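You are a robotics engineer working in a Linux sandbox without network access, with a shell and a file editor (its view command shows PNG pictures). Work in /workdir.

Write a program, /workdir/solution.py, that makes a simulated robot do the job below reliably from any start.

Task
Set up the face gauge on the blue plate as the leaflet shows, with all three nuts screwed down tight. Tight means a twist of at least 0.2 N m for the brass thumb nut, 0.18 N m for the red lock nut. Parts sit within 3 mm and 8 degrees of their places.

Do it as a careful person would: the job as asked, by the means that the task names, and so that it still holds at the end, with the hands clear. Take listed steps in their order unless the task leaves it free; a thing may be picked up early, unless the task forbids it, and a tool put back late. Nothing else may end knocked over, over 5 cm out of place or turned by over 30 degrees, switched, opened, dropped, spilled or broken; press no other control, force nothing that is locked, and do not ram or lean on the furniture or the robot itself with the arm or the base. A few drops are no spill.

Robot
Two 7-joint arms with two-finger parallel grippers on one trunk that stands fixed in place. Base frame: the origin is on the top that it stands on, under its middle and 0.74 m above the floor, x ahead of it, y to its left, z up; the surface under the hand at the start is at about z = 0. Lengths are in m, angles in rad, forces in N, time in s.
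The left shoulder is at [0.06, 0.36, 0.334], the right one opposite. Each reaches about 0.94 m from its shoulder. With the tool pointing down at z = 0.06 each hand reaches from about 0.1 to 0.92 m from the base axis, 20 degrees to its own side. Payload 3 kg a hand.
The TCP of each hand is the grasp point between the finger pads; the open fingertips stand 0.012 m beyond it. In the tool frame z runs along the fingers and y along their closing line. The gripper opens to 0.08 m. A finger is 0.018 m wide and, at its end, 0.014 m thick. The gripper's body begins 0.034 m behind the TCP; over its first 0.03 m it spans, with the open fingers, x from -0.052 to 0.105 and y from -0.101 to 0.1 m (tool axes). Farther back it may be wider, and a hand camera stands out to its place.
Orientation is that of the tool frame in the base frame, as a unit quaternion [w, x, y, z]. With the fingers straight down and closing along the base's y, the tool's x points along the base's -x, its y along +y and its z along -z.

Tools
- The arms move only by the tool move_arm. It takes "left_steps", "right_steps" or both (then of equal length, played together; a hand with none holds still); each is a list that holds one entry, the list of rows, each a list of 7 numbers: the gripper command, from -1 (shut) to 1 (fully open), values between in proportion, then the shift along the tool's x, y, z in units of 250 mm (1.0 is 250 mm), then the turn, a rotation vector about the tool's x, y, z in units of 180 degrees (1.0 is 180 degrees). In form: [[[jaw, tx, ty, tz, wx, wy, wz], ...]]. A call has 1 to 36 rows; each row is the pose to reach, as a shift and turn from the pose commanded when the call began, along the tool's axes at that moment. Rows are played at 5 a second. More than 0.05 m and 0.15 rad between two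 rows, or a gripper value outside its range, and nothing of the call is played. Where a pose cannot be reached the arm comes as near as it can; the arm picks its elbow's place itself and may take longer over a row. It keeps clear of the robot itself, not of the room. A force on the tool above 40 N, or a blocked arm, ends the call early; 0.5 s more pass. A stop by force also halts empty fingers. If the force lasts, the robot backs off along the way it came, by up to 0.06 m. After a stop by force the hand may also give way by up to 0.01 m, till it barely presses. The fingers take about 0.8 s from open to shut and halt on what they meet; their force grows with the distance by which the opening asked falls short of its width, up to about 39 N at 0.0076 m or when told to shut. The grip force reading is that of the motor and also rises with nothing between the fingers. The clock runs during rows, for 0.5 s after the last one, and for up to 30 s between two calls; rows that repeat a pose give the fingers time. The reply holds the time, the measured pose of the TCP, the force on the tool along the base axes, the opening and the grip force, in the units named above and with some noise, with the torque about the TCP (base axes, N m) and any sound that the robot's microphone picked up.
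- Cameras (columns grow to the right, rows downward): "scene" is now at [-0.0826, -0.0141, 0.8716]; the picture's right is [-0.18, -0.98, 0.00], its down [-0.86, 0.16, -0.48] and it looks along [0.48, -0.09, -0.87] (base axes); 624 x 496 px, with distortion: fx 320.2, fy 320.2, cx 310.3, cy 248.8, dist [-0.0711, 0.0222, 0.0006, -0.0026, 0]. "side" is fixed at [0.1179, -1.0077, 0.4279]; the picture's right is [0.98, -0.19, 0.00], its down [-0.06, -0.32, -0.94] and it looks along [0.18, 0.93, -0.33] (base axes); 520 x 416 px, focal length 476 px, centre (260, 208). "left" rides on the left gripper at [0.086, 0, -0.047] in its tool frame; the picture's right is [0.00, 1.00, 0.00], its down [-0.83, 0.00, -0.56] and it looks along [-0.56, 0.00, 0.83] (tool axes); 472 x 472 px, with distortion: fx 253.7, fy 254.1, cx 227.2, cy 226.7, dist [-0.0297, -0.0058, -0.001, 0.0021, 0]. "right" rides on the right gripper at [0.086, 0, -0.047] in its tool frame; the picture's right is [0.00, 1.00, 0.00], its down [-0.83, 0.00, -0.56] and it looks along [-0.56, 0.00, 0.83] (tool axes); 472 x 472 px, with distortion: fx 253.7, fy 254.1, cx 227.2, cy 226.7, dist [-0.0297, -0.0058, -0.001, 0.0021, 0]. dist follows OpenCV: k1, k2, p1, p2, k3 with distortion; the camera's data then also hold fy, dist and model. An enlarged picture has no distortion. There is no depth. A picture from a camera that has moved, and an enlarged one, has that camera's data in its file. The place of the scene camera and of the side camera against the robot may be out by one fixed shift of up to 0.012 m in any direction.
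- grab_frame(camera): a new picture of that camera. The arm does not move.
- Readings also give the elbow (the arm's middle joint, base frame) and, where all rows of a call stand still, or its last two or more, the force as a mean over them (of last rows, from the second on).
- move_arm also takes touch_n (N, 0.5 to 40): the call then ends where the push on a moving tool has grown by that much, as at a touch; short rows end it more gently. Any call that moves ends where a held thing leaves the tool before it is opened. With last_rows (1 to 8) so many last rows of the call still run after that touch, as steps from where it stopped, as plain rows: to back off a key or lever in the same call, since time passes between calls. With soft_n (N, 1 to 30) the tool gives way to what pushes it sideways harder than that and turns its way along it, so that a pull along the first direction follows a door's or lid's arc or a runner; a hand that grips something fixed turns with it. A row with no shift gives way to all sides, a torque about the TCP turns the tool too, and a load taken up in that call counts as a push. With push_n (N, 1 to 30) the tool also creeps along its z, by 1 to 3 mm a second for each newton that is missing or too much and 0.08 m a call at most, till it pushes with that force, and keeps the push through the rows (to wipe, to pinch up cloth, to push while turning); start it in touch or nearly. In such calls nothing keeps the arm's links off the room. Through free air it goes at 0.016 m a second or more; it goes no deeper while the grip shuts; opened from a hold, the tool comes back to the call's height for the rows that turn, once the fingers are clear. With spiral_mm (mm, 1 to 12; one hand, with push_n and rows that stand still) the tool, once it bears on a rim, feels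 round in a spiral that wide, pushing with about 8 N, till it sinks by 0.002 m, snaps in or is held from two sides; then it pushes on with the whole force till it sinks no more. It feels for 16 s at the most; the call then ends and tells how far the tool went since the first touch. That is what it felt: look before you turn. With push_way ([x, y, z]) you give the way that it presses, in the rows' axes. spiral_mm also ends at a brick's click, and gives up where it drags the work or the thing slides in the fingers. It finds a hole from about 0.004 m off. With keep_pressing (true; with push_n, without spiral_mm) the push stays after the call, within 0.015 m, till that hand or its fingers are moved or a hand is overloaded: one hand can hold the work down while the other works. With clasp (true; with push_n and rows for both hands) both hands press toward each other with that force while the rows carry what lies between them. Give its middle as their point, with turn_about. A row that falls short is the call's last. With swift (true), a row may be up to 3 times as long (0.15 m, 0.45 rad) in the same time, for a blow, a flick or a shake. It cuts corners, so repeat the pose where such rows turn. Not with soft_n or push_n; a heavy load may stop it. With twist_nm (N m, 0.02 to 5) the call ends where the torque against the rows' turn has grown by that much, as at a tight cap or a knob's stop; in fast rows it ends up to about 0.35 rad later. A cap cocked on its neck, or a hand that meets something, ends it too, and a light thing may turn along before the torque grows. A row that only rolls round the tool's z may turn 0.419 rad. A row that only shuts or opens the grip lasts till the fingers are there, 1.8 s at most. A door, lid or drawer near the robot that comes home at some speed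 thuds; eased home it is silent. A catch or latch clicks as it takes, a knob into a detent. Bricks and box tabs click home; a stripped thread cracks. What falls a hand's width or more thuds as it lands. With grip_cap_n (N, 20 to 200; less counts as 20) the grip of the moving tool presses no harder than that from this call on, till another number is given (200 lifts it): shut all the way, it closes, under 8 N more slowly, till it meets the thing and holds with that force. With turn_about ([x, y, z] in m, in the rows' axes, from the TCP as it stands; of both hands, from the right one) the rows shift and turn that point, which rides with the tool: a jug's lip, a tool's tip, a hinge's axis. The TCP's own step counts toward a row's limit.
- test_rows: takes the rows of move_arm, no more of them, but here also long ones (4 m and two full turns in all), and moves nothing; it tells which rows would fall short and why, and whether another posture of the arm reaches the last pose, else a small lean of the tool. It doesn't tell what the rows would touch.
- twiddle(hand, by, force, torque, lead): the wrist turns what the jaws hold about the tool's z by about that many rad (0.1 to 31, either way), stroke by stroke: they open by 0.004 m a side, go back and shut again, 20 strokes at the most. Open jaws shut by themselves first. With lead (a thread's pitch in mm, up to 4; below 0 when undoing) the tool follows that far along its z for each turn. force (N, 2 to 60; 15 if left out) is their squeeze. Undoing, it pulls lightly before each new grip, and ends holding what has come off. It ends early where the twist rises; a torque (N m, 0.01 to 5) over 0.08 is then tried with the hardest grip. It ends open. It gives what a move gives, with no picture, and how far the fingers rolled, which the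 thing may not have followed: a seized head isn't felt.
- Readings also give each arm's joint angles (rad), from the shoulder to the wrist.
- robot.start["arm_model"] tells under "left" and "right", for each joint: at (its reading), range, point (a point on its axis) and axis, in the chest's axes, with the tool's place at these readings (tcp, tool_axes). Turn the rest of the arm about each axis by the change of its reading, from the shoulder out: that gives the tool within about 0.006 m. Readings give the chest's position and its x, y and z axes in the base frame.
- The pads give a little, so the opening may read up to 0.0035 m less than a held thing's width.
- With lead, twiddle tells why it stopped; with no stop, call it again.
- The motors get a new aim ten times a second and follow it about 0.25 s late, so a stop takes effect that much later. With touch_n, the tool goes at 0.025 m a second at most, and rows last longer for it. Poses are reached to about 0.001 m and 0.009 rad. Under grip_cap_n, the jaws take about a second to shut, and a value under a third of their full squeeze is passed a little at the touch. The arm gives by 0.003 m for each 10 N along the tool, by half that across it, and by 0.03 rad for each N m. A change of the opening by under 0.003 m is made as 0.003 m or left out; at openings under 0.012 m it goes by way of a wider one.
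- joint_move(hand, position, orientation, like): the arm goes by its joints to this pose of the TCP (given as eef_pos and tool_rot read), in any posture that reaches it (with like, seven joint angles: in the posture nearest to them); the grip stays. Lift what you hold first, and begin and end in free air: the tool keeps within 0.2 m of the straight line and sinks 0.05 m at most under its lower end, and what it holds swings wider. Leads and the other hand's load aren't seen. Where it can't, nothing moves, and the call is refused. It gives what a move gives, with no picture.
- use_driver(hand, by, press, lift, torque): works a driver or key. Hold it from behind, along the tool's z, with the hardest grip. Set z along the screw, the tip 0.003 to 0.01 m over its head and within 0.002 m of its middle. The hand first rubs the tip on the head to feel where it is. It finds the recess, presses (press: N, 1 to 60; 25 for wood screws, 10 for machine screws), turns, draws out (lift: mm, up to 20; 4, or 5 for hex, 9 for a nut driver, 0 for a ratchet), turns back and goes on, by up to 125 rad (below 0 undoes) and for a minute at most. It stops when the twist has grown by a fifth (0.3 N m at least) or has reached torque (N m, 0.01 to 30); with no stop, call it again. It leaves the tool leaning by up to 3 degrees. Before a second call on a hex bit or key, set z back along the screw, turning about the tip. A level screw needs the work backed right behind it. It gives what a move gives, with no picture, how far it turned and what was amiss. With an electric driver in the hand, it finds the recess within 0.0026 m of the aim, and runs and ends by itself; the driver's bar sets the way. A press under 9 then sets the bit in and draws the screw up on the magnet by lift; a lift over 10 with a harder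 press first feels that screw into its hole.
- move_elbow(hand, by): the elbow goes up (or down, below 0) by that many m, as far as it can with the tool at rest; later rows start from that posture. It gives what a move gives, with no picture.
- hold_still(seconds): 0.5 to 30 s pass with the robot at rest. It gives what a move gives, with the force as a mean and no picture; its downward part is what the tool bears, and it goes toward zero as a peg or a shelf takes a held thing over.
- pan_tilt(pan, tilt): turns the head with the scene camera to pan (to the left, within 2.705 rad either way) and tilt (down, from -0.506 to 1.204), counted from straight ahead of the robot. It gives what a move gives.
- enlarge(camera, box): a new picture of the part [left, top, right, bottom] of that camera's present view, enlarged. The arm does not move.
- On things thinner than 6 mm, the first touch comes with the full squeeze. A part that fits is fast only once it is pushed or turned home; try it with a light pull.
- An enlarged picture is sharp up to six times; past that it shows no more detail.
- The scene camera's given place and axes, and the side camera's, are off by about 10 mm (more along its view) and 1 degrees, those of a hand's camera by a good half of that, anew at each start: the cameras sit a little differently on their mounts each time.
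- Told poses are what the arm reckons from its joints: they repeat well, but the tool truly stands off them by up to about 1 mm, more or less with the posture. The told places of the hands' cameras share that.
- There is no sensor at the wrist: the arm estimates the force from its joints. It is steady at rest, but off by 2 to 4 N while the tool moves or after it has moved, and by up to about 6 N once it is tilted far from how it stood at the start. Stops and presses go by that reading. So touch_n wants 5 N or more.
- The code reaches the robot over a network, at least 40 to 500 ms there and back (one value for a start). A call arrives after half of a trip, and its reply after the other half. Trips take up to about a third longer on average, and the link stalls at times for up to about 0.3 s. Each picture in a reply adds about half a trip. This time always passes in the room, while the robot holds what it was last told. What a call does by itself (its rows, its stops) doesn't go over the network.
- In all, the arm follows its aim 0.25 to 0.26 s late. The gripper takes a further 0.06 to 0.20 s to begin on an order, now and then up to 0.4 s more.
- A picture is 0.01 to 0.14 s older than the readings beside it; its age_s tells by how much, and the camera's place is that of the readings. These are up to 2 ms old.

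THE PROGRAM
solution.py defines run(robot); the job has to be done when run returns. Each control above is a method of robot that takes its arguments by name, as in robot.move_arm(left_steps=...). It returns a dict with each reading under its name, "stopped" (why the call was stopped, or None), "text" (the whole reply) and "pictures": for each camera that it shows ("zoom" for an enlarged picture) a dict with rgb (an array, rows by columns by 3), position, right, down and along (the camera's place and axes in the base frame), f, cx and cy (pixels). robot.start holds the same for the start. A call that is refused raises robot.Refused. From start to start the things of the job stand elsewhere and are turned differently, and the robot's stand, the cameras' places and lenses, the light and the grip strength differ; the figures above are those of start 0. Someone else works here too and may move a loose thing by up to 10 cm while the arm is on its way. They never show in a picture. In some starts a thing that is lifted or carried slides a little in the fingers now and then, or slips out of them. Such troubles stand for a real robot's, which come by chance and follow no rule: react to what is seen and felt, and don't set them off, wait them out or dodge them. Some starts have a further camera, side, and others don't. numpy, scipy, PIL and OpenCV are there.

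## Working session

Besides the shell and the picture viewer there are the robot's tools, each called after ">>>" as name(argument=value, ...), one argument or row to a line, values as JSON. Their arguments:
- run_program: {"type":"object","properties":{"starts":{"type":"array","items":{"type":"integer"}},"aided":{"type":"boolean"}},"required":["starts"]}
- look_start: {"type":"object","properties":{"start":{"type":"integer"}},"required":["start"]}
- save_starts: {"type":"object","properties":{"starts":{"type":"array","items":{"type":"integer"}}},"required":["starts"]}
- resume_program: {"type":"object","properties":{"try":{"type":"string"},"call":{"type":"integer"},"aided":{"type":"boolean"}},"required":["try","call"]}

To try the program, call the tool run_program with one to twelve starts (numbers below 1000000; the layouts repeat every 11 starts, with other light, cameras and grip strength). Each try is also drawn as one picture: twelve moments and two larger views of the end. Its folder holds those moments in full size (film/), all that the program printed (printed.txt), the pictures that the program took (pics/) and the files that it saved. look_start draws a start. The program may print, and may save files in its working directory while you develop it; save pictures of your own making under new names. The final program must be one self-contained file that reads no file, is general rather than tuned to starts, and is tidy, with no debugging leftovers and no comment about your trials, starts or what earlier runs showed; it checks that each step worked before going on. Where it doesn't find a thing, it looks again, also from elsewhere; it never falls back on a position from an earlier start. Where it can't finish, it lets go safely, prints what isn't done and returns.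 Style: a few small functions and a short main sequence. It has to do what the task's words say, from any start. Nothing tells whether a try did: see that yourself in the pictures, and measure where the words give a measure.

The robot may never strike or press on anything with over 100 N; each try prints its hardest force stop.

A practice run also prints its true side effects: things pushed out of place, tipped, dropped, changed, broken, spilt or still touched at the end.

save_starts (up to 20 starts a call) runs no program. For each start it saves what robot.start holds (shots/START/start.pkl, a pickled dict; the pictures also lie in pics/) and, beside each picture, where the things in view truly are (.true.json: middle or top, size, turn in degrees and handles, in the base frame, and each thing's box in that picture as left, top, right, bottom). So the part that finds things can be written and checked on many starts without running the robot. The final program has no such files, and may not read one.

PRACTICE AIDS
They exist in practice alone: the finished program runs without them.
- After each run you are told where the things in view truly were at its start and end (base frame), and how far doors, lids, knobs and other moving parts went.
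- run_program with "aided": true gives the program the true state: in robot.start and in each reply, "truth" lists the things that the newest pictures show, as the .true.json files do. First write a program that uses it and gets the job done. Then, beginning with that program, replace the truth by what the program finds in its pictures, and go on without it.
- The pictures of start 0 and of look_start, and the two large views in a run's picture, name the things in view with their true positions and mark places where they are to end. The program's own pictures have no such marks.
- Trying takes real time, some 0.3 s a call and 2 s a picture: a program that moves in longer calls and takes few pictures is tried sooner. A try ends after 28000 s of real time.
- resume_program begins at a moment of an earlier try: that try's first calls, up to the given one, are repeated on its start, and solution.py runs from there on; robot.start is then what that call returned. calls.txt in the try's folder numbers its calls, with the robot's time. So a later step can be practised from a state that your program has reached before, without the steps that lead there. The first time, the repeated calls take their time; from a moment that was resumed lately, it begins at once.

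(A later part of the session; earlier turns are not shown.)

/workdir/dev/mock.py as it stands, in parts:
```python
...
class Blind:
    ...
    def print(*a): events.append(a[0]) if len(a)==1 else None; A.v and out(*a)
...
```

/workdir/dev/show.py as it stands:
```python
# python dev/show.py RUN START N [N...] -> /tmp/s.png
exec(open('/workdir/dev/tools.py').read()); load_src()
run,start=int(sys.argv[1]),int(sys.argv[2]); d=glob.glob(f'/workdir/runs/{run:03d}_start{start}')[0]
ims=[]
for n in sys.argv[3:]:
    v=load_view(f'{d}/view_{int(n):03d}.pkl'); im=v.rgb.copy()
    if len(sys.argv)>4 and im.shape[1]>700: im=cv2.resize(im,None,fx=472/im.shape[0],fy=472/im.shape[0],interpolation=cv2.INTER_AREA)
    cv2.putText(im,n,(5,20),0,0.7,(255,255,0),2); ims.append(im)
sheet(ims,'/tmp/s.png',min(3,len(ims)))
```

```bash
cd /workdir; cat /tmp/mock0.txt | cut -c1-900; for s in 230 228; do echo == $s; grep -v "] check \|] found " runs/019_start$s/log.txt | cut -c1-190; done
```

```text
L0 s0 OK 151 s [2, 9, 8, 12, 11, 7, 9, 10, 4, 6, 15, 23, 4, 14, 17] {'move': 170, 'joint': 71, 'head': 1} 
    [] 
    []
L1 s0 OK 143 s [2, 9, 12, 8, 14, 6, 6, 8, 4, 16, 18, 14, 2, 5, 19] {'move': 181, 'joint': 69, 'head': 1} 
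    [] 
    ['short left [0.295 0.04  0.103] *1', 'laid clamp [0.25  0.42  0.006] 0.2 *1', 'short right [ 0.366 -0.419  0.056] *1']
L2 s0 OK 183 s [3, 9, 13, 11, 31, 10, 17, 11, 4, 11, 20, 19, 3, 4, 17] {'move': 182, 'joint': 67, 'head': 1} 
    [] 
    ['short left [0.295 0.09  0.068] *1', 'laid clamp [ 0.4   -0.15   0.006] 0.2 *1']
L3 s0 FAILED Traceback (most recent call last):
  File "/workdir/dev/mock.py", line 144, in <module>
    t1=time.process_time(); install(bench,seat); times.append(round(time.process_time()-t1))
                            ~~~~~~~^^^^^^^^^^^^
  File "src", line 2070, in install
Trouble: the ring could not be fitted
 321 s [2, 8, 56, 15, 29] {'move': 64, 'joint': 46, 'head': 29} 
    ['hand-over button', 'hand-over pilot', 'ring: there is*29'] 
    []
L4 s0 OK 241 s [2, 11, 9, 12, 18, 8, 32, 13, 2, 6, 20, 17, 3, 62, 25] {'move': 200, 'joint': 79, 'head': 1} 
    ['hand-over button'] 
    ['short left [0.295 0.036 0.095] *1', 'laid clamp [ 0.28  -0.3    0.006] 0.2 *1', 'short right [ 0.171 -0.024  0.067] *1', 'laid dial [ 0.37  -0.27   0.015] 0.2 *1']
L5 s0 FAILED Traceback (most recent call last):
  File "/workdir/dev/mock.py", line 144, in <module>
    t1=time.process_time(); install(bench,seat); times.append(round(time.process_time()-t1))
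                            ~~~~~~~^^^^^^^^^^^^
  File "src", line 2070, in install
Trouble: the red nut could not be fitted
 539 s [2, 12, 9, 12, 83, 5, 22, 7, 2, 1, 16, 52, 3, 4] {'move': 209, 'joint': 82, 'head': 29} 
    ['sleeve: the sl*3', 'brass nut: the brass nut is not on its thread', 'red nut: there*29'] 
    ['short right [ 0.295 -0.01   0.165] *18', 'laid sleeve [0.46  0.3   0.014] 0.2 *1', 'short left [ 0.295 -0.01   0.137] *1', 'short right [ 0.292 -0.113  0.091] *1']
== 230
[  36|  5] plate 0.8158 [0.3063, -0.005, 0.0379]
[  52|  8] plate 0.791 [0.2967, -0.008, 0.0192]
[  97| 10] mounts [[-3.12, -0.06, -2.77, -0.23, 0.2, 0.16], [-2.2, 5.38, 5.15, 0.18, -0.08, 0.24]] rms 0.1926
[  98| 11] leaflet 0.9179999828338623 [0.53, -0.08, 0.0] 0.0
[ 274| 80] left no route [-1.148, -0.351, -0.002, 2.199, 0.002, 1.292, -0.4] [0.1286, -1.3865, 1.5764, 2.0973, 1.1787, 1.3822, 1.2146]
[ 278| 82] right no route [-1.152, -0.353, 0.002, 2.201, -0.002, 1.29, -0.398] [0.3077, 1.1993, 1.8888, 2.8896, -1.1578, 1.5377, -3.0854]
[ 281| 84] right no route [-1.152, -0.353, 0.002, 2.201, -0.002, 1.29, -0.398] [0.1292, -1.3864, 1.5764, 2.098, 1.1786, 1.3821, 1.2146]
[ 283| 86] left no route [-1.148, -0.351, -0.002, 2.199, 0.002, 1.292, -0.4] [1.272, -1.2861, 1.356, 2.9093, 1.0398, 1.3335, 1.5646]
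[ 369|105] STATE bearings 62
[ 371|106] direct 1.5754
[ 371|106] hold column [0.3221, 0.2173, 0.0587] right tcp [-0.0, 0.0, 55.5] z [0.0, 0.0, -1.0] x [-1.0, 0.0, -0.0] w 20 c 1.0 0.5298 0.008
[ 379|107] inspect 15 column [0.72, 0.75, 0.36, 0.32, 0.78, 0.74] [0.3, 1.8, -1.4] [0.01, 0.02, 1.0]
[ 380|108] direct 1.6282
[ 390|108] in None [-0.24, 0.02, -0.03, -0.23, -0.24, -0.14]
[ 393|108] closed right 19.9 of 19.6 24.2 [2.2, -0.9, 0.7]
[ 397|108] deliver 0.078 tcp [-0.2, 0.0, 55.6] z [0.0, -0.0, -1.0] x [-0.0, -1.0, 0.0] w 20 c 0.0
[ 406|108] plate 16 0.7937 [-0.25, 0.22, 0.07, -0.0, 0.01, 0.04]
[ 410|108] in hand 17 column 0.6946 1 [-0.18, 0.06, 1.77, 0.07, 0.89, 0.07]
[ 419|108] lowered False [0.3, 0.04, 0.39] [1.5, -1.6, -1.5]
[ 426|108] plate 18 0.7388 [-0.44, 0.12, 0.08, -0.04, 0.0, 0.04]
[ 429|108] seated 19 0.7658 [-0.05, -0.22, 0.0, 0.12, -0.08, -0.03] t 189.2
[ 429|108] STATE column 93
[ 444|118] direct 8.4869
[ 444|118] hold dial [0.3277, -0.1746, 0.0152] left tcp [-57.4, -3.7, 38.4] z [0.0, 0.87, -0.5] x [-0.0, -0.5, -0.9] w 16 c 2.1 1.2344 0.008
[ 470|119] inspect 20 dial [0.73, 0.72, 0.71, 0.72] [-0.1, -0.4, -0.0] [0.0, -0.98, 0.22]
[ 472|121] direct 7.863
[ 478|121] in None [-0.04, -0.0, -0.08, 0.0, 0.3, 0.15]
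[ 480|121] closed left 15.9 of 15.75 24.2 [0.9, 0.7, 0.4]
[ 485|121] deliver 4.8065 tcp [-57.4, -3.6, 38.5] z [0.0, 0.87, -0.5] x [0.0, -0.5, -0.9] w 16 c 0.0
[ 502|121] plate 21 0.6961 [-0.6, 0.29, -0.31, -0.06, 0.03, -0.08]
[ 507|121] column 22 0.6087 [-0.61, 0.17, -0.36, 0.47, -0.21, -1.47]
[ 512|121] in hand 23 dial 0.6328 1 [-0.24, 0.2, -0.06, -0.17, 0.45, -0.18]
[ 525|121] lowered False [-0.13, 0.35, 0.47] [-1.1, 0.8, 1.2]
[ 532|121] plate 24 0.7204 [-0.35, 0.12, -0.11, 0.02, -0.06, -0.13]
[ 537|121] column 25 0.5778 [-0.53, -0.0, -0.1, -0.4, -1.51, -0.23]
[ 540|122] seated 26 0.4263 [-0.34, -0.08, -0.54, 0.01, -0.15, -1.88] t 248.2
[ 540|122] STATE dial 129
[ 548|129] direct 4.849
[ 548|129] hold red nut [0.4128, -0.1962, 0.0075] right tcp [-0.0, 0.0, 16.5] z [0.0, 0.0, -1.0] x [-1.0, 0.0, -0.0] w 25 c 1.5 0.1545 0.008
[ 569|130] inspect 27 red nut [0.8, 0.81, 0.52, 0.41, 0.79] [0.0, 0.1, -0.0] [-0.0, -0.0, 1.0]
[ 580|136] direct 4.5339
[ 591|136] in None [0.28, 0.14, 0.71, 0.0, -0.0, -0.15]
[ 593|136] closed right 24.3 of 25.2 23.9 [1.8, -0.8, 0.9]
[ 602|138] deliver 2.7578 tcp [0.3, 0.1, 17.1] z [0.0, 0.0, -1.0] x [-0.7, -0.7, -0.0] w 25 c 0.0
[ 609|139] right jump short None [0.1, -0.1, 0.4, -0.2, -0.2, 0.3] [1.11, -0.01, -0.27, 2.49, -0.01, 0.67, 0.06] [0.45, -0.02, 0.4, 2.48, 0.0, 0.67, 0.05] []
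[ 615|139] plate 28 0.7794 [-0.16, -0.04, 0.12, -0.06, 0.01, 0.02]
[ 618|139] column 29 0.5688 [-0.2, 0.05, 0.1, -0.73, -0.47, 1.53]
[ 621|139] in hand 30 red nut 0.7419 1 [0.68, -0.07, -0.38, -0.06, 0.19, 0.06]
[ 626|139] lowered True [0.25, 0.31, 12.06] [1.0, -0.7, 1.5]
[ 644|139] spiral stopped in row 4 (right hand): it sank and bears again, or is held from two sides; the commanded pose is now the measured one [0.39, 3.05, 6.26] [1.0, -3.3, 1.0]
[ 737|139] twiddle [0.3704, -0.0084, 0.1151] [0.6, -1.6, 0.5] 1.733 0.0378 ['fingers rolled: 17.279', 'strokes: 7']
[ 831|139] twiddle [0.3706, -0.0085, 0.1119] [1.6, -0.7, 0.8] 1.735 0.0378 ['fingers rolled: 15.708', 'strokes: 6']
[ 906|139] twiddle [0.3709, -0.0098, 0.1098] [1.8, 0.5, 0.9] 0.026 0.0377 ['fingers rolled: 7.575', 'strokes: 5', 'stopped: the twist at the wrist rose to the torque asked for']
[ 913|139] plate 31 0.7778 [-0.09, -0.01, 0.09, -0.08, 0.01, 0.05]
[ 916|139] column 32 0.6521 [-0.23, 0.22, 0.07, -1.29, -0.91, 1.36]
[ 918|139] seated 33 0.5739 [-0.24, -0.39, -2.72, 0.06, -0.03, 0.22] t 483.0
[ 918|139] STATE red nut 166
[ 918|139] DONE
[ 953|147] plate 34 0.73 [0.43, 0.15, 0.2, 0.1, -0.01, -0.03]
[ 955|147] column 35 0.6459 [0.33, 0.03, 0.2, 0.84, -0.69, 0.61]
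[ 958|147] seated 36 0.6502 [-0.17, 0.43, -2.3, -0.07, -0.05, -0.15] t 504.1
[ 967|147] in None [0.02, 0.57, -0.1, -0.3, 0.45, -0.16]
[ 972|147] torque 1 0.0234 [-0.07, -0.23, 0.03] 0.0244
[ 974|147] torque 1 0.0583 [-0.03, -0.04, 0.01] 0.0244
[ 977|147] torque 1 0.0896 [0.0, -0.09, -0.04] 0.0244
[ 980|147] torque 1 0.1164 [-0.21, -0.1, -0.02] 0.0244
[ 982|147] torque -1 0.0914 [0.0, -0.12, -0.09] 0.0244
[ 985|147] torque -1 0.0654 [-0.02, -0.05, -0.12] 0.0244
[ 988|147] torque -1 0.0368 [0.09, -0.03, -0.23] 0.0244
[ 990|147] torque -1 0.0019 [-0.07, -0.17, -0.26] 0.0244
[ 993|147] torque -1 -0.0242 [-0.16, -0.27, -0.31] 0.0244
[ 995|147] torque -1 -0.0609 [0.0, -0.27, -0.24] 0.0244
[ 999|147] torque -1 -0.0836 [0.04, -0.26, -0.28] 0.0244
[1001|147] torque -1 -0.1178 [-0.14, -0.17, -0.22] 0.0243
[1004|147] torque -1 -0.1431 [0.0, -0.18, -0.22] 0.0242
[1006|147] torque -1 -0.1772 [0.02, -0.15, -0.18] 0.0241
[1009|147] torque -1 -0.2063 [-0.01, -0.27, -0.11] 0.0241
[1011|147] torque -1 -0.2374 [0.01, -0.21, -0.02] 0.0239
[1079|147] twiddle [0.3703, -0.0094, 0.1092] [-2.2, 0.4, -1.1] -2.234 0.0374 ['fingers rolled: 6.004', 'strokes: 6']
[1089|148] MEM 376
== 228
[  34|  4] plate 0.8285 [0.2865, -0.0635, 0.0104]
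[  50|  7] plate 0.8207 [0.2942, -0.0605, 0.0222]
[  96|  9] mounts [[-0.03, 1.94, 0.75, 0.31, 0.3, 0.1], [2.37, 3.34, -7.26, -0.04, -0.09, -0.18]] rms 0.1307
[  96|  9] leaflet 0.9078999757766724 [0.536, -0.2, 0.0] 1.5
[ 159| 29] left no route [-1.148, -0.347, -0.003, 2.197, 0.003, 1.293, -0.4] [0.1289, -1.3865, 1.5764, 2.0977, 1.1786, 1.3822, 1.2146]
[ 164| 31] right no route [-1.143, -0.353, -0.007, 2.204, -0.005, 1.288, -0.393] [0.3079, 1.1997, 1.8885, 2.8893, -1.1581, 1.5382, -3.0854]
[ 169| 33] right no route [-1.143, -0.353, -0.007, 2.204, -0.005, 1.288, -0.393] [0.1289, -1.3865, 1.5764, 2.0977, 1.1786, 1.3822, 1.2146]
[ 177| 36] left no route [-1.148, -0.347, -0.003, 2.197, 0.003, 1.293, -0.4] [1.2724, -1.2867, 1.356, 2.9094, 1.0401, 1.3342, 1.5646]
[ 295| 64] STATE bearings 61
[ 296| 65] direct 1.6422
[ 296| 65] hold column [0.3151, 0.1697, 0.0557] right tcp [-0.0, 0.0, 55.5] z [0.0, 0.0, -1.0] x [-1.0, 0.0, -0.0] w 20 c 1.0 0.5973 0.008
[ 308| 66] inspect 15 column [0.68, 0.7, 0.33, 0.73, 0.69] [-0.6, -1.1, 2.4] [0.0, 0.02, 1.0]
[ 310| 66] direct 1.5582
[ 320| 66] in None [0.59, 0.53, -0.33, -0.05, 0.36, 0.15]
[ 322| 66] closed right 19.9 of 19.6 26.3 [1.5, 0.9, 0.6]
[ 326| 67] deliver 0.0817 tcp [0.4, 0.6, 55.2] z [-0.0, -0.0, -1.0] x [-0.0, -1.0, 0.0] w 20 c 0.0
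[ 337| 67] plate 16 0.811 [-0.1, -0.1, -0.08, 0.04, -0.03, 0.03]
[ 340| 67] in hand 17 column 0.5711 1 [-0.26, 0.09, 1.75, -0.37, 1.6, 0.08]
[ 354| 67] lowered False [0.23, -0.02, 0.7] [-1.0, 1.6, 0.4]
[ 361| 67] plate 18 0.7801 [-0.1, -0.01, -0.02, 0.03, -0.04, 0.04]
[ 364| 67] seated 19 0.7393 [0.08, -0.1, -0.21, 0.05, 0.0, -0.03] t 192.2
[ 364| 67] STATE column 93
[ 377| 78] direct None
[ 409| 99] relay None
[ 441|101] inspect 20 dial [0.74, 0.73, 0.73] [-0.8, -0.2, -0.0] [-0.0, -0.98, 0.22]
[ 447|105] direct None
[ 473|127] relay None
[ 479|131] shift aside dial
[ 479|131] hold dial [0.0943, 0.0502, 0.0151] right tcp [-57.4, -6.9, 36.5] z [0.0, 0.97, 0.26] x [-0.0, -0.3, 1.0] w 16 c 2.1 3.5144 0.008
[ 509|133] inspect 21 dial [0.78, 0.77, 0.77] [0.1, -0.3, 0.0] [-0.0, -0.98, 0.22]
[ 527|138] in None [0.22, 0.63, -0.24, -0.11, 0.0, -0.37]
[ 528|138] closed right 16.0 of 15.75 26.0 [0.8, -0.4, -0.4]
[ 536|138] in hand 22 dial 0.7802 1 [-0.34, -0.1, -0.1, -0.07, -0.03, 0.22]
[ 567|139] lowered False [0.59, 0.91, 0.74] [0.1, -0.6, -1.8]
[ 583|145] direct 16.0236
[ 621|169] relay (np.float64(16.02359165067075),)
[ 621|169] hold dial [0.34, 0.42, 0.0151] right tcp [-57.4, -2.0, 50.9] z [0.0, 1.0, 0.0] x [-0.0, -0.0, 1.0] w 16 c 3.1 0.3786 0.008
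[ 650|170] inspect 23 dial [0.8, 0.79, 0.79] [0.3, 0.3, 0.1] [-0.0, -0.98, 0.22]
[ 658|177] direct 16.1081
[ 698|201] relay (np.float64(16.108114914181826),)
[ 729|201] in None [-0.02, -0.38, 0.17, -0.03, -0.13, 0.14]
[ 731|201] closed right 16.0 of 15.75 26.3 [0.4, 0.3, 0.7]
[ 737|201] deliver 12.1914 tcp [-57.8, -2.2, 50.7] z [-0.0, 1.0, -0.0] x [-0.0, 0.0, 1.0] w 16 c 0.0
[ 762|202] plate 24 0.2912 [-0.52, 0.17, 0.01, -0.0, -0.0, 0.01]
[ 765|202] column 25 0.0007 [-0.0, -0.0, -0.0, -0.0, -0.0, -0.0]
[ 769|202] in hand 26 dial 0.7761 1 [0.24, -0.3, -0.05, 0.05, 0.36, -0.04]
[ 784|202] lowered False [-0.09, -0.22, -0.37] [1.3, -2.3, 0.1]
[ 792|202] plate 27 0.6337 [-0.48, -0.08, -0.03, 0.0, 0.03, 0.06]
[ 795|202] column 28 0.708 [-0.58, 0.04, -0.09, 0.26, -0.61, -0.53]
[ 799|203] seated 29 0.4127 [-0.51, 0.03, 0.17, -0.0, -0.12, 2.52] t 408.1
[ 799|203] STATE dial 160
[ 810|212] direct 4.7092
[ 810|212] hold red nut [0.4189, -0.2074, 0.0075] left tcp [-0.0, 0.0, 16.5] z [0.0, 0.0, -1.0] x [-1.0, 0.0, -0.0] w 25 c 1.5 0.1679 0.008
[ 834|214] inspect 30 red nut [0.82, 0.82, 0.51, 0.41, 0.81] [0.4, -0.1, -0.0] [0.0, 0.0, 1.0]
[ 840|220] direct 4.5335
[ 855|220] in None [0.54, 0.27, 0.8, -0.11, 0.05, 0.14]
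[ 856|220] closed left 24.0 of 25.2 25.8 [0.5, -0.8, -1.6]
[ 868|223] deliver 3.0965 tcp [-0.2, 0.4, 17.0] z [-0.0, 0.01, -1.0] x [-0.7, 0.7, 0.0] w 25 c 0.0
[ 881|223] plate 31 0.7404 [0.19, -0.08, -0.11, 0.03, 0.0, 0.03]
[ 885|224] column 32 0.6291 [0.19, -0.1, -0.12, -0.04, -0.59, -0.39]
[ 889|224] in hand 33 red nut 0.7735 1 [0.95, 0.34, -0.66, 0.16, 0.29, -0.01]
[ 894|224] lowered True [0.61, -0.46, 6.16] [-0.4, -0.9, 0.2]
[ 990|224] twiddle [0.3703, -0.059, 0.1131] [-0.9, -1.0, 0.8] -3.396 0.0377 ['fingers rolled: 19.548', 'strokes: 7']
[1089|224] twiddle [0.3702, -0.0585, 0.1117] [0.2, -0.6, -1.2] -3.37 0.0377 ['fingers rolled: 15.708', 'strokes: 6']
[1164|224] twiddle [0.3717, -0.0596, 0.1116] [0.2, 0.7, -2.5] -1.145 0.0377 ['fingers rolled: 6.789', 'strokes: 5', 'stopped: the twist at the wrist rose to the torque asked for']
[1171|224] plate 34 0.8079 [-0.0, 0.05, -0.04, 0.07, 0.0, 0.02]
[1174|224] column 35 0.6817 [-0.15, 0.08, -0.03, 0.37, -0.84, 0.14]
[1177|224] seated 36 0.7795 [0.21, 0.09, -0.7, -0.02, 0.03, -0.0] t 647.0
[1177|224] STATE red nut 199
[1177|224] DONE
[1192|229] plate 37 0.7554 [0.14, -0.02, -0.0, 0.03, -0.02, 0.0]
[1195|229] column 38 0.7256 [0.15, -0.09, 0.04, 0.57, -0.08, -2.48]
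[1198|229] seated 39 0.7638 [-0.3, 0.16, -1.25, -0.04, -0.04, 0.05] t 659.6
[1204|229] in None [0.52, -0.2, -0.12, -0.39, -0.05, -0.23]
[1209|229] torque 1 0.0278 [0.0, 0.12, 0.28] 0.0243
[1212|229] torque 1 0.0583 [0.16, 0.18, 0.2] 0.0241
[1215|229] torque 1 0.0889 [0.02, 0.15, 0.24] 0.0241
[1218|229] torque 1 0.1177 [0.08, -0.01, 0.18] 0.0241
[1220|229] torque -1 0.0961 [0.16, -0.17, 0.01] 0.0241
[1224|229] torque -1 0.0628 [0.03, -0.04, 0.11] 0.0241
[1227|229] torque -1 0.0395 [0.06, -0.14, -0.04] 0.0241
[1230|229] torque -1 0.0062 [0.0, -0.18, 0.02] 0.0241
[1233|229] torque -1 -0.0206 [-0.09, -0.18, 0.04] 0.0241
[1236|229] torque -1 -0.0555 [0.0, -0.11, 0.08] 0.0241
[1238|229] torque -1 -0.0841 [-0.01, -0.11, 0.07] 0.0241
[1241|229] torque -1 -0.1137 [-0.05, -0.06, -0.04] 0.0241
[1244|229] torque -1 -0.1405 [-0.28, -0.1, -0.06] 0.0241
[1247|229] torque -1 -0.1754 [-0.14, -0.01, -0.07] 0.0241
[1249|229] torque -1 -0.2022 [0.07, -0.12, 0.06] 0.024
[1252|229] torque -1 -0.2372 [0.06, -0.15, 0.0] 0.024
[1297|229] twiddle [0.3727, -0.0603, 0.1099] [-1.0, -1.8, -2.1] -2.323 0.0374 ['fingers rolled: 6.004', 'strokes: 4']
[1305|230] left jump short None [0.3, 0.2, 0.3, -0.2, -0.1, -0.1] [-0.55, -0.06, 0.74, 2.21, -0.11, 1.04, -1.84] [-0.34, -0.06, 0.54, 2.21, -0.13, 1.04, -1.83] []
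[1307|230] MEM 317
```

```bash
cd /workdir && for s in 225 223; do echo == $s; grep -v "] check \|] found " runs/019_start$s/log.txt | cut -c1-190 | head -58; done
```

```text
== 225
[  35|  5] plate 0.8099 [0.3092, -0.0545, 0.0197]
[  50|  8] plate 0.8206 [0.3, -0.0527, 0.0208]
[  96| 10] mounts [[-8.65, 0.38, -2.13, 0.43, -0.01, 0.46], [0.02, -2.84, 10.81, -0.31, 0.39, 0.08]] rms 0.2426
[  98| 11] leaflet 0.7177000045776367 [0.518, -0.11, 0.0] 0.0
[ 261| 71] left no route [-1.152, -0.351, 0.0, 2.201, 0.003, 1.286, -0.401] [0.1287, -1.3879, 1.5757, 2.0969, 1.1795, 1.3837, 1.2146]
[ 263| 73] right no route [-1.15, -0.347, 0.0, 2.199, 0.0, 1.292, -0.4] [0.3081, 1.1979, 1.8894, 2.8892, -1.1568, 1.5367, -3.0854]
[ 267| 75] right no route [-1.15, -0.347, 0.0, 2.199, 0.0, 1.292, -0.4] [0.1293, -1.3877, 1.5757, 2.0976, 1.1794, 1.3835, 1.2146]
[ 273| 78] left no route [-1.152, -0.351, 0.0, 2.201, 0.003, 1.286, -0.401] [1.2718, -1.287, 1.356, 2.9087, 1.04, 1.3346, 1.5646]
[ 335|100] right jump short None [-0.0, 1.1, 0.1, -0.1, 0.2, 0.1] [0.0, -0.08, 0.21, 2.12, 0.02, 1.39, -0.04] [0.17, -0.07, 0.05, 2.12, 0.01, 1.4, -0.02] []
[ 452|126] STATE bearings 73
[ 453|127] direct 1.7629
[ 453|127] hold column [0.3182, 0.1657, 0.0557] right tcp [-0.0, 0.0, 55.5] z [0.0, 0.0, -1.0] x [-1.0, 0.0, -0.0] w 20 c 1.0 0.6793 0.008
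[ 461|128] inspect 18 column [0.75, 0.75, 0.36, 0.38, 0.79, 0.75] [0.3, -0.3, 1.2] [0.01, 0.01, 1.0]
[ 462|129] direct 1.6435
[ 473|129] in None [0.06, -0.66, -0.0, -0.2, -0.08, -0.22]
[ 474|129] closed right 19.8 of 19.6 41.8 [0.4, -0.7, 1.4]
[ 477|129] deliver 0.0781 tcp [0.0, -0.7, 55.4] z [-0.0, -0.0, -1.0] x [-0.0, -1.0, 0.0] w 20 c 0.0
[ 487|129] plate 19 0.8534 [-0.24, -0.13, -0.06, -0.06, -0.02, 0.05]
[ 491|129] in hand 20 column 0.7762 1 [-0.74, 0.16, 1.49, -0.07, 0.62, 0.19]
[ 503|129] lowered False [0.18, 0.39, -0.27] [0.3, 0.7, 0.2]
[ 511|129] plate 21 0.8072 [-0.29, 0.13, -0.11, -0.06, -0.02, 0.05]
[ 514|129] seated 22 0.7698 [0.03, -0.28, -0.04, 0.09, -0.04, 0.43] t 241.5
[ 514|129] STATE column 106
[ 529|139] direct 5.2213
[ 529|139] hold dial [0.4404, -0.0361, 0.0311] right tcp [-57.4, -10.0, 42.9] z [0.0, 0.0, -1.0] x [-0.0, -1.0, -0.0] w 16 c 2.6 2.4022 0.008
[ 549|141] inspect 23 dial [0.77, 0.76, 0.76, 0.76, 0.78] [-0.2, -0.1, -0.1] [-0.39, 0.0, 0.92]
[ 550|142] direct 5.085
[ 562|142] in None [-0.2, -0.37, -0.62, 0.04, 0.15, 0.13]
[ 565|142] closed right 15.8 of 15.75 41.7 [0.6, -0.1, 1.8]
[ 571|142] deliver 0.529 tcp [-57.1, -9.6, 42.4] z [-0.0, -0.0, -1.0] x [0.0, -1.0, 0.0] w 16 c 0.0
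[ 591|143] plate 24 0.7529 [-0.11, -0.19, -0.22, -0.04, 0.02, 0.02]
[ 595|143] column 25 0.6407 [-0.2, -0.11, -0.26, 0.2, -0.18, -0.55]
[ 598|143] in hand 26 dial 0.7589 1 [-0.07, 0.11, 0.31, -0.36, -0.43, -0.02]
[ 613|143] lowered False [0.12, 0.04, -0.0] [-0.2, 0.0, 0.0]
[ 621|143] plate 27 0.6916 [-0.18, -0.34, -0.03, -0.07, -0.0, 0.02]
[ 624|143] column 28 0.2228 [-0.27, -0.19, 0.0, -0.65, -0.44, -0.15]
[ 627|144] seated 29 0.4137 [-0.41, 0.27, -1.74, -0.03, -0.03, 1.35] t 302.4
[ 627|144] STATE dial 145
[ 629|146] direct None
[ 629|146] relay None
[ 647|147] inspect 30 red nut [0.81, 0.81, 0.53, 0.53, 0.81] [-0.5, 0.6, -0.0] [0.0, 0.0, 1.0]
[ 650|149] direct None
[ 650|149] relay None
[ 668|159] TROUBLE there is no way to take the red nut
[ 701|164] direct None
[ 701|164] relay None
[ 710|173] TROUBLE there is no way to take the red nut
[ 737|177] direct None
[ 737|177] relay None
[ 747|187] TROUBLE there is no way to take the red nut
[ 774|191] direct None
[ 774|191] relay None
[ 783|199] TROUBLE there is no way to take the red nut
[ 810|203] direct None
[ 810|204] relay None
[ 820|213] TROUBLE there is no way to take the red nut
[ 848|217] direct None
[ 848|217] relay None
== 223
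[  39|  4] plate 0.8088 [0.2338, 0.0187, 0.0184]
[  54|  7] plate 0.7985 [0.2449, 0.0444, 0.0194]
[ 102|  9] right jump short None [-0.5, 0.3, -0.1, -0.1, 0.2, 0.0] [1.15, -0.05, -0.08, 2.5, -0.26, 0.8, -0.94] [0.9, -0.05, 0.17, 2.5, -0.24, 0.8, -0.95] []
[ 106|  9] mounts [[-4.56, -1.53, -2.71, -0.46, 0.25, 0.27], [1.51, -2.73, 13.79, 0.11, 0.01, -0.0]] rms 0.1574
[ 108| 10] leaflet 0.8633999824523926 [0.47, -0.09, 0.0] -7.5
[ 260| 64] left no route [-1.145, -0.346, -0.005, 2.196, 0.0, 1.295, -0.4] [0.1286, -1.3872, 1.576, 2.0971, 1.179, 1.383, 1.2146]
[ 263| 66] right no route [-1.145, -0.349, -0.005, 2.197, 0.0, 1.295, -0.398] [0.3079, 1.1988, 1.8893, 2.8894, -1.1572, 1.5374, -3.0854]
[ 266| 68] right no route [-1.145, -0.349, -0.005, 2.197, 0.0, 1.295, -0.398] [0.1292, -1.387, 1.576, 2.0978, 1.1789, 1.3828, 1.2146]
[ 273| 71] left no route [-1.145, -0.346, -0.005, 2.196, 0.0, 1.295, -0.4] [1.2719, -1.2866, 1.3558, 2.909, 1.0397, 1.3342, 1.5646]
[ 307| 79] STATE bearings 43
[ 308| 79] direct 2.1026
[ 308| 79] hold column [0.2598, 0.2777, 0.0557] right tcp [-0.0, 0.0, 55.5] z [0.0, 0.0, -1.0] x [-1.0, 0.0, -0.0] w 20 c 1.0 1.0195 0.008
[ 326| 80] inspect 10 column [0.7, 0.67, 0.38, 0.69, 0.66] [-0.7, 0.5, 0.0] [0.0, 0.0, 1.0]
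[ 326| 81] direct 2.0485
[ 339| 81] in None [-0.5, -0.3, -0.21, -0.04, 0.01, -0.4]
[ 341| 81] closed right 19.8 of 19.6 28.3 [-0.7, -1.4, 0.6]
[ 346| 81] deliver 0.0968 tcp [-0.5, -0.4, 55.3] z [-0.0, -0.0, -1.0] x [-1.0, 0.0, 0.0] w 20 c 0.0
[ 356| 81] plate 11 0.7871 [0.33, 0.65, -0.07, 0.12, 0.04, -0.01]
[ 360| 81] in hand 12 column 0.623 1 [0.83, -0.06, 1.08, 0.02, 1.21, -0.06]
[ 374| 81] lowered False [-0.59, -0.03, 0.41] [0.1, 0.6, 0.0]
[ 382| 81] plate 13 0.7601 [0.11, 0.52, -0.25, 0.09, 0.02, -0.0]
[ 386| 82] seated 14 0.7149 [-0.15, -0.02, 0.11, -0.04, -0.05, 0.38] t 180.6
[ 386| 82] STATE column 77
[ 401| 90] direct 3.4453
[ 401| 90] hold dial [0.3432, 0.0183, 0.0421] right tcp [-57.4, -0.0, 42.9] z [0.0, 0.0, -1.0] x [-0.0, -1.0, -0.0] w 16 c 2.3 1.0028 0.008
[ 417| 92] inspect 15 dial [0.75, 0.74, 0.7, 0.69, 0.7, 0.69, 0.71, 0.69, 0.75, 0.73] [0.8, -0.3, 0.1] [-0.12, -0.0, 0.99]
[ 418| 93] direct 3.3004
[ 432| 93] in None [0.03, 0.0, -0.14, 0.21, -0.02, -0.09]
[ 435| 93] closed right 15.8 of 15.75 27.9 [0.6, -0.2, 1.0]
[ 441| 93] deliver 0.2788 tcp [-57.4, 0.0, 42.6] z [0.0, -0.0, -1.0] x [-0.0, -1.0, 0.0] w 16 c 0.0
[ 462| 94] plate 16 0.7418 [-0.23, 0.03, -0.05, -0.02, 0.05, -0.0]
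[ 465| 94] column 17 0.5911 [-0.26, 0.06, -0.13, 0.26, -0.24, -0.76]
[ 470| 94] in hand 18 dial 0.7401 1 [0.73, 0.1, -0.35, 0.15, -0.54, 0.69]
[ 477| 94] lowered False [0.54, 0.16, -0.26] [0.1, 0.9, -1.3]
[ 486| 94] plate 19 0.6642 [-0.52, -0.14, -0.18, -0.07, 0.04, -0.03]
[ 489| 94] column 20 0.1448 [-0.55, -0.17, -0.23, -0.2, -0.18, -1.45]
[ 492| 94] seated 21 0.3283 [-0.4, 0.32, -1.35, -0.04, -0.03, 2.13] t 237.9
[ 492| 94] TROUBLE the dial does not show in its seat
[ 501| 96] plate 22 0.6223 [-0.16, 0.02, -0.01, -0.07, 0.07, 0.04]
[ 504| 96] column 23 0.231 [-0.2, 0.1, -0.1, -0.09, -0.39, -2.64]
[ 507| 96] seated 24 0.1638 [0.02, 0.04, 16.03, -0.01, -0.01, 1.6] t 246.7
[ 766|207] direct 8.7441
[ 766|207] hold dial [0.2247, 0.0937, 0.0371] right tcp [-57.4, 4.2, 39.4] z [-0.0, -0.71, -0.71] x [-0.0, 0.7, -0.7] w 16 c 2.2 3.4675 0.008
[ 805|212] inspect 31 dial [0.07, -0.01, 0.17, 0.16, 0.15, 0.2, 0.04, 0.08, 0.08, 0.1, 0.08, 0.08, 0.01, -0.03, 0.22, 0.21] [-2.1, 39.3, -17.0] [-0.05, 0.98, 0.21]
[ 805|212] TROUBLE the dial is not where it was seen
[ 818|214] right jump short stopped (right hand): the force on the tool passed its limit at 40 N (the readings are from after the stop); the commanded pose is now the measured one [-162.8, 1
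[ 821|214] right jump short stopped (right hand): the held thing left the tool; the commanded pose is now the measured one [-139.4, 240.2, -238.8, -2.6, 8.0, 56.4] [-0.05, -0.17, 0.5, 2.01, 
[ 976|292] direct None
[ 977|292] relay None
[ 991|303] direct None
[ 991|303] relay None
[1001|313] TROUBLE there is no way to take the dial
[1048|324] direct None
[1049|324] relay None
[1063|334] TROUBLE there is no way to take the dial
[1108|345] direct None
[1108|346] relay None
[1118|355] TROUBLE there is no way to take the dial
```

```bash
cd /workdir && cat /tmp/mock0.txt | tail -n +26 | cut -c1-700; python - <<'E'
import pickle
for s,ns in ((230,(30,31,33,34,36)),(228,(33,34,36,37,39))):
    for n in ns:
        d=pickle.load(open(f'runs/019_start{s}/view_{n:03d}.pkl','rb'))
        print(s,n,[{k:v for k,v in t.items() if k!='box'} for t in d['truth'] if 'red' in t['name']] if isinstance(d['truth'],list) else type(d['truth']))
E
grep -n "twiddle" runs/019_start230/calls.txt | cut -c1-250; tail -32 runs/019_start230/calls.txt | cut -c1-150 | head -12; python dev/show.py 19 230 25 26 29 30 32 33
```

```text
  File "src", line 2070, in install
Trouble: the red nut could not be fitted
 539 s [2, 12, 9, 12, 83, 5, 22, 7, 2, 1, 16, 52, 3, 4] {'move': 209, 'joint': 82, 'head': 29} 
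    ['sleeve: the sl*3', 'brass nut: the brass nut is not on its thread', 'red nut: there*29'] 
    ['short right [ 0.295 -0.01   0.165] *18', 'laid sleeve [0.46  0.3   0.014] 0.2 *1', 'short left [ 0.295 -0.01   0.137] *1', 'short right [ 0.292 -0.113  0.091] *1']
230 30 [{'name': 'red lock nut', 'centre': [0.372, -0.011, 0.133], 'size': [0.025, 0.025, 0.015], 'yaw': 16.0, 'tilt': 0, 'foot_top_z': [0.125, 0.141]}]
230 31 [{'name': 'red lock nut', 'centre': [0.37, -0.01, 0.102], 'size': [0.025, 0.025, 0.015], 'yaw': -107.0, 'tilt': 2, 'foot_top_z': [0.094, 0.11]}]
230 33 [{'name': 'red lock nut', 'centre': [0.37, -0.01, 0.102], 'size': [0.025, 0.025, 0.015], 'yaw': -107.0, 'tilt': 2, 'foot_top_z': [0.094, 0.11]}]
230 34 [{'name': 'red lock nut', 'centre': [0.37, -0.01, 0.102], 'size': [0.025, 0.025, 0.015], 'yaw': -107.0, 'tilt': 2, 'foot_top_z': [0.094, 0.11]}]
230 36 [{'name': 'red lock nut', 'centre': [0.37, -0.01, 0.102], 'size': [0.025, 0.025, 0.015], 'yaw': -107.0, 'tilt': 2, 'foot_top_z': [0.094, 0.11]}]
228 33 [{'name': 'red lock nut', 'centre': [0.372, -0.058, 0.134], 'size': [0.025, 0.025, 0.015], 'yaw': -39.0, 'tilt': 0, 'foot_top_z': [0.126, 0.142]}]
228 34 [{'name': 'red lock nut', 'centre': [0.371, -0.06, 0.102], 'size': [0.025, 0.025, 0.015], 'yaw': -61.0, 'tilt': 0, 'foot_top_z': [0.094, 0.109]}]
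228 36 [{'name': 'red lock nut', 'centre': [0.371, -0.06, 0.102], 'size': [0.025, 0.025, 0.015], 'yaw': -61.0, 'tilt': 0, 'foot_top_z': [0.094, 0.109]}]
228 37 [{'name': 'red lock nut', 'centre': [0.371, -0.06, 0.102], 'size': [0.025, 0.025, 0.015], 'yaw': -61.0, 'tilt': 0, 'foot_top_z': [0.094, 0.109]}]
228 39 [{'name': 'red lock nut', 'centre': [0.371, -0.06, 0.102], 'size': [0.025, 0.025, 0.015], 'yaw': -61.0, 'tilt': 0, 'foot_top_z': [0.094, 0.109]}]
155:155 368.4 s twiddle
156:156 429.8 s twiddle
157:157 476.3 s twiddle
202:202 576.7 s twiddle
176 504.1 s hold_still
177 504.2 s enlarge
178 504.5 s test_rows
179 507.4 s move_arm
180 508.3 s move_arm
181 509.3 s move_arm
182 510.2 s move_arm
183 511.2 s move_arm
184 513.7 s move_arm
185 514.9 s move_arm
186 516.2 s move_arm
187 517.5 s move_arm
```

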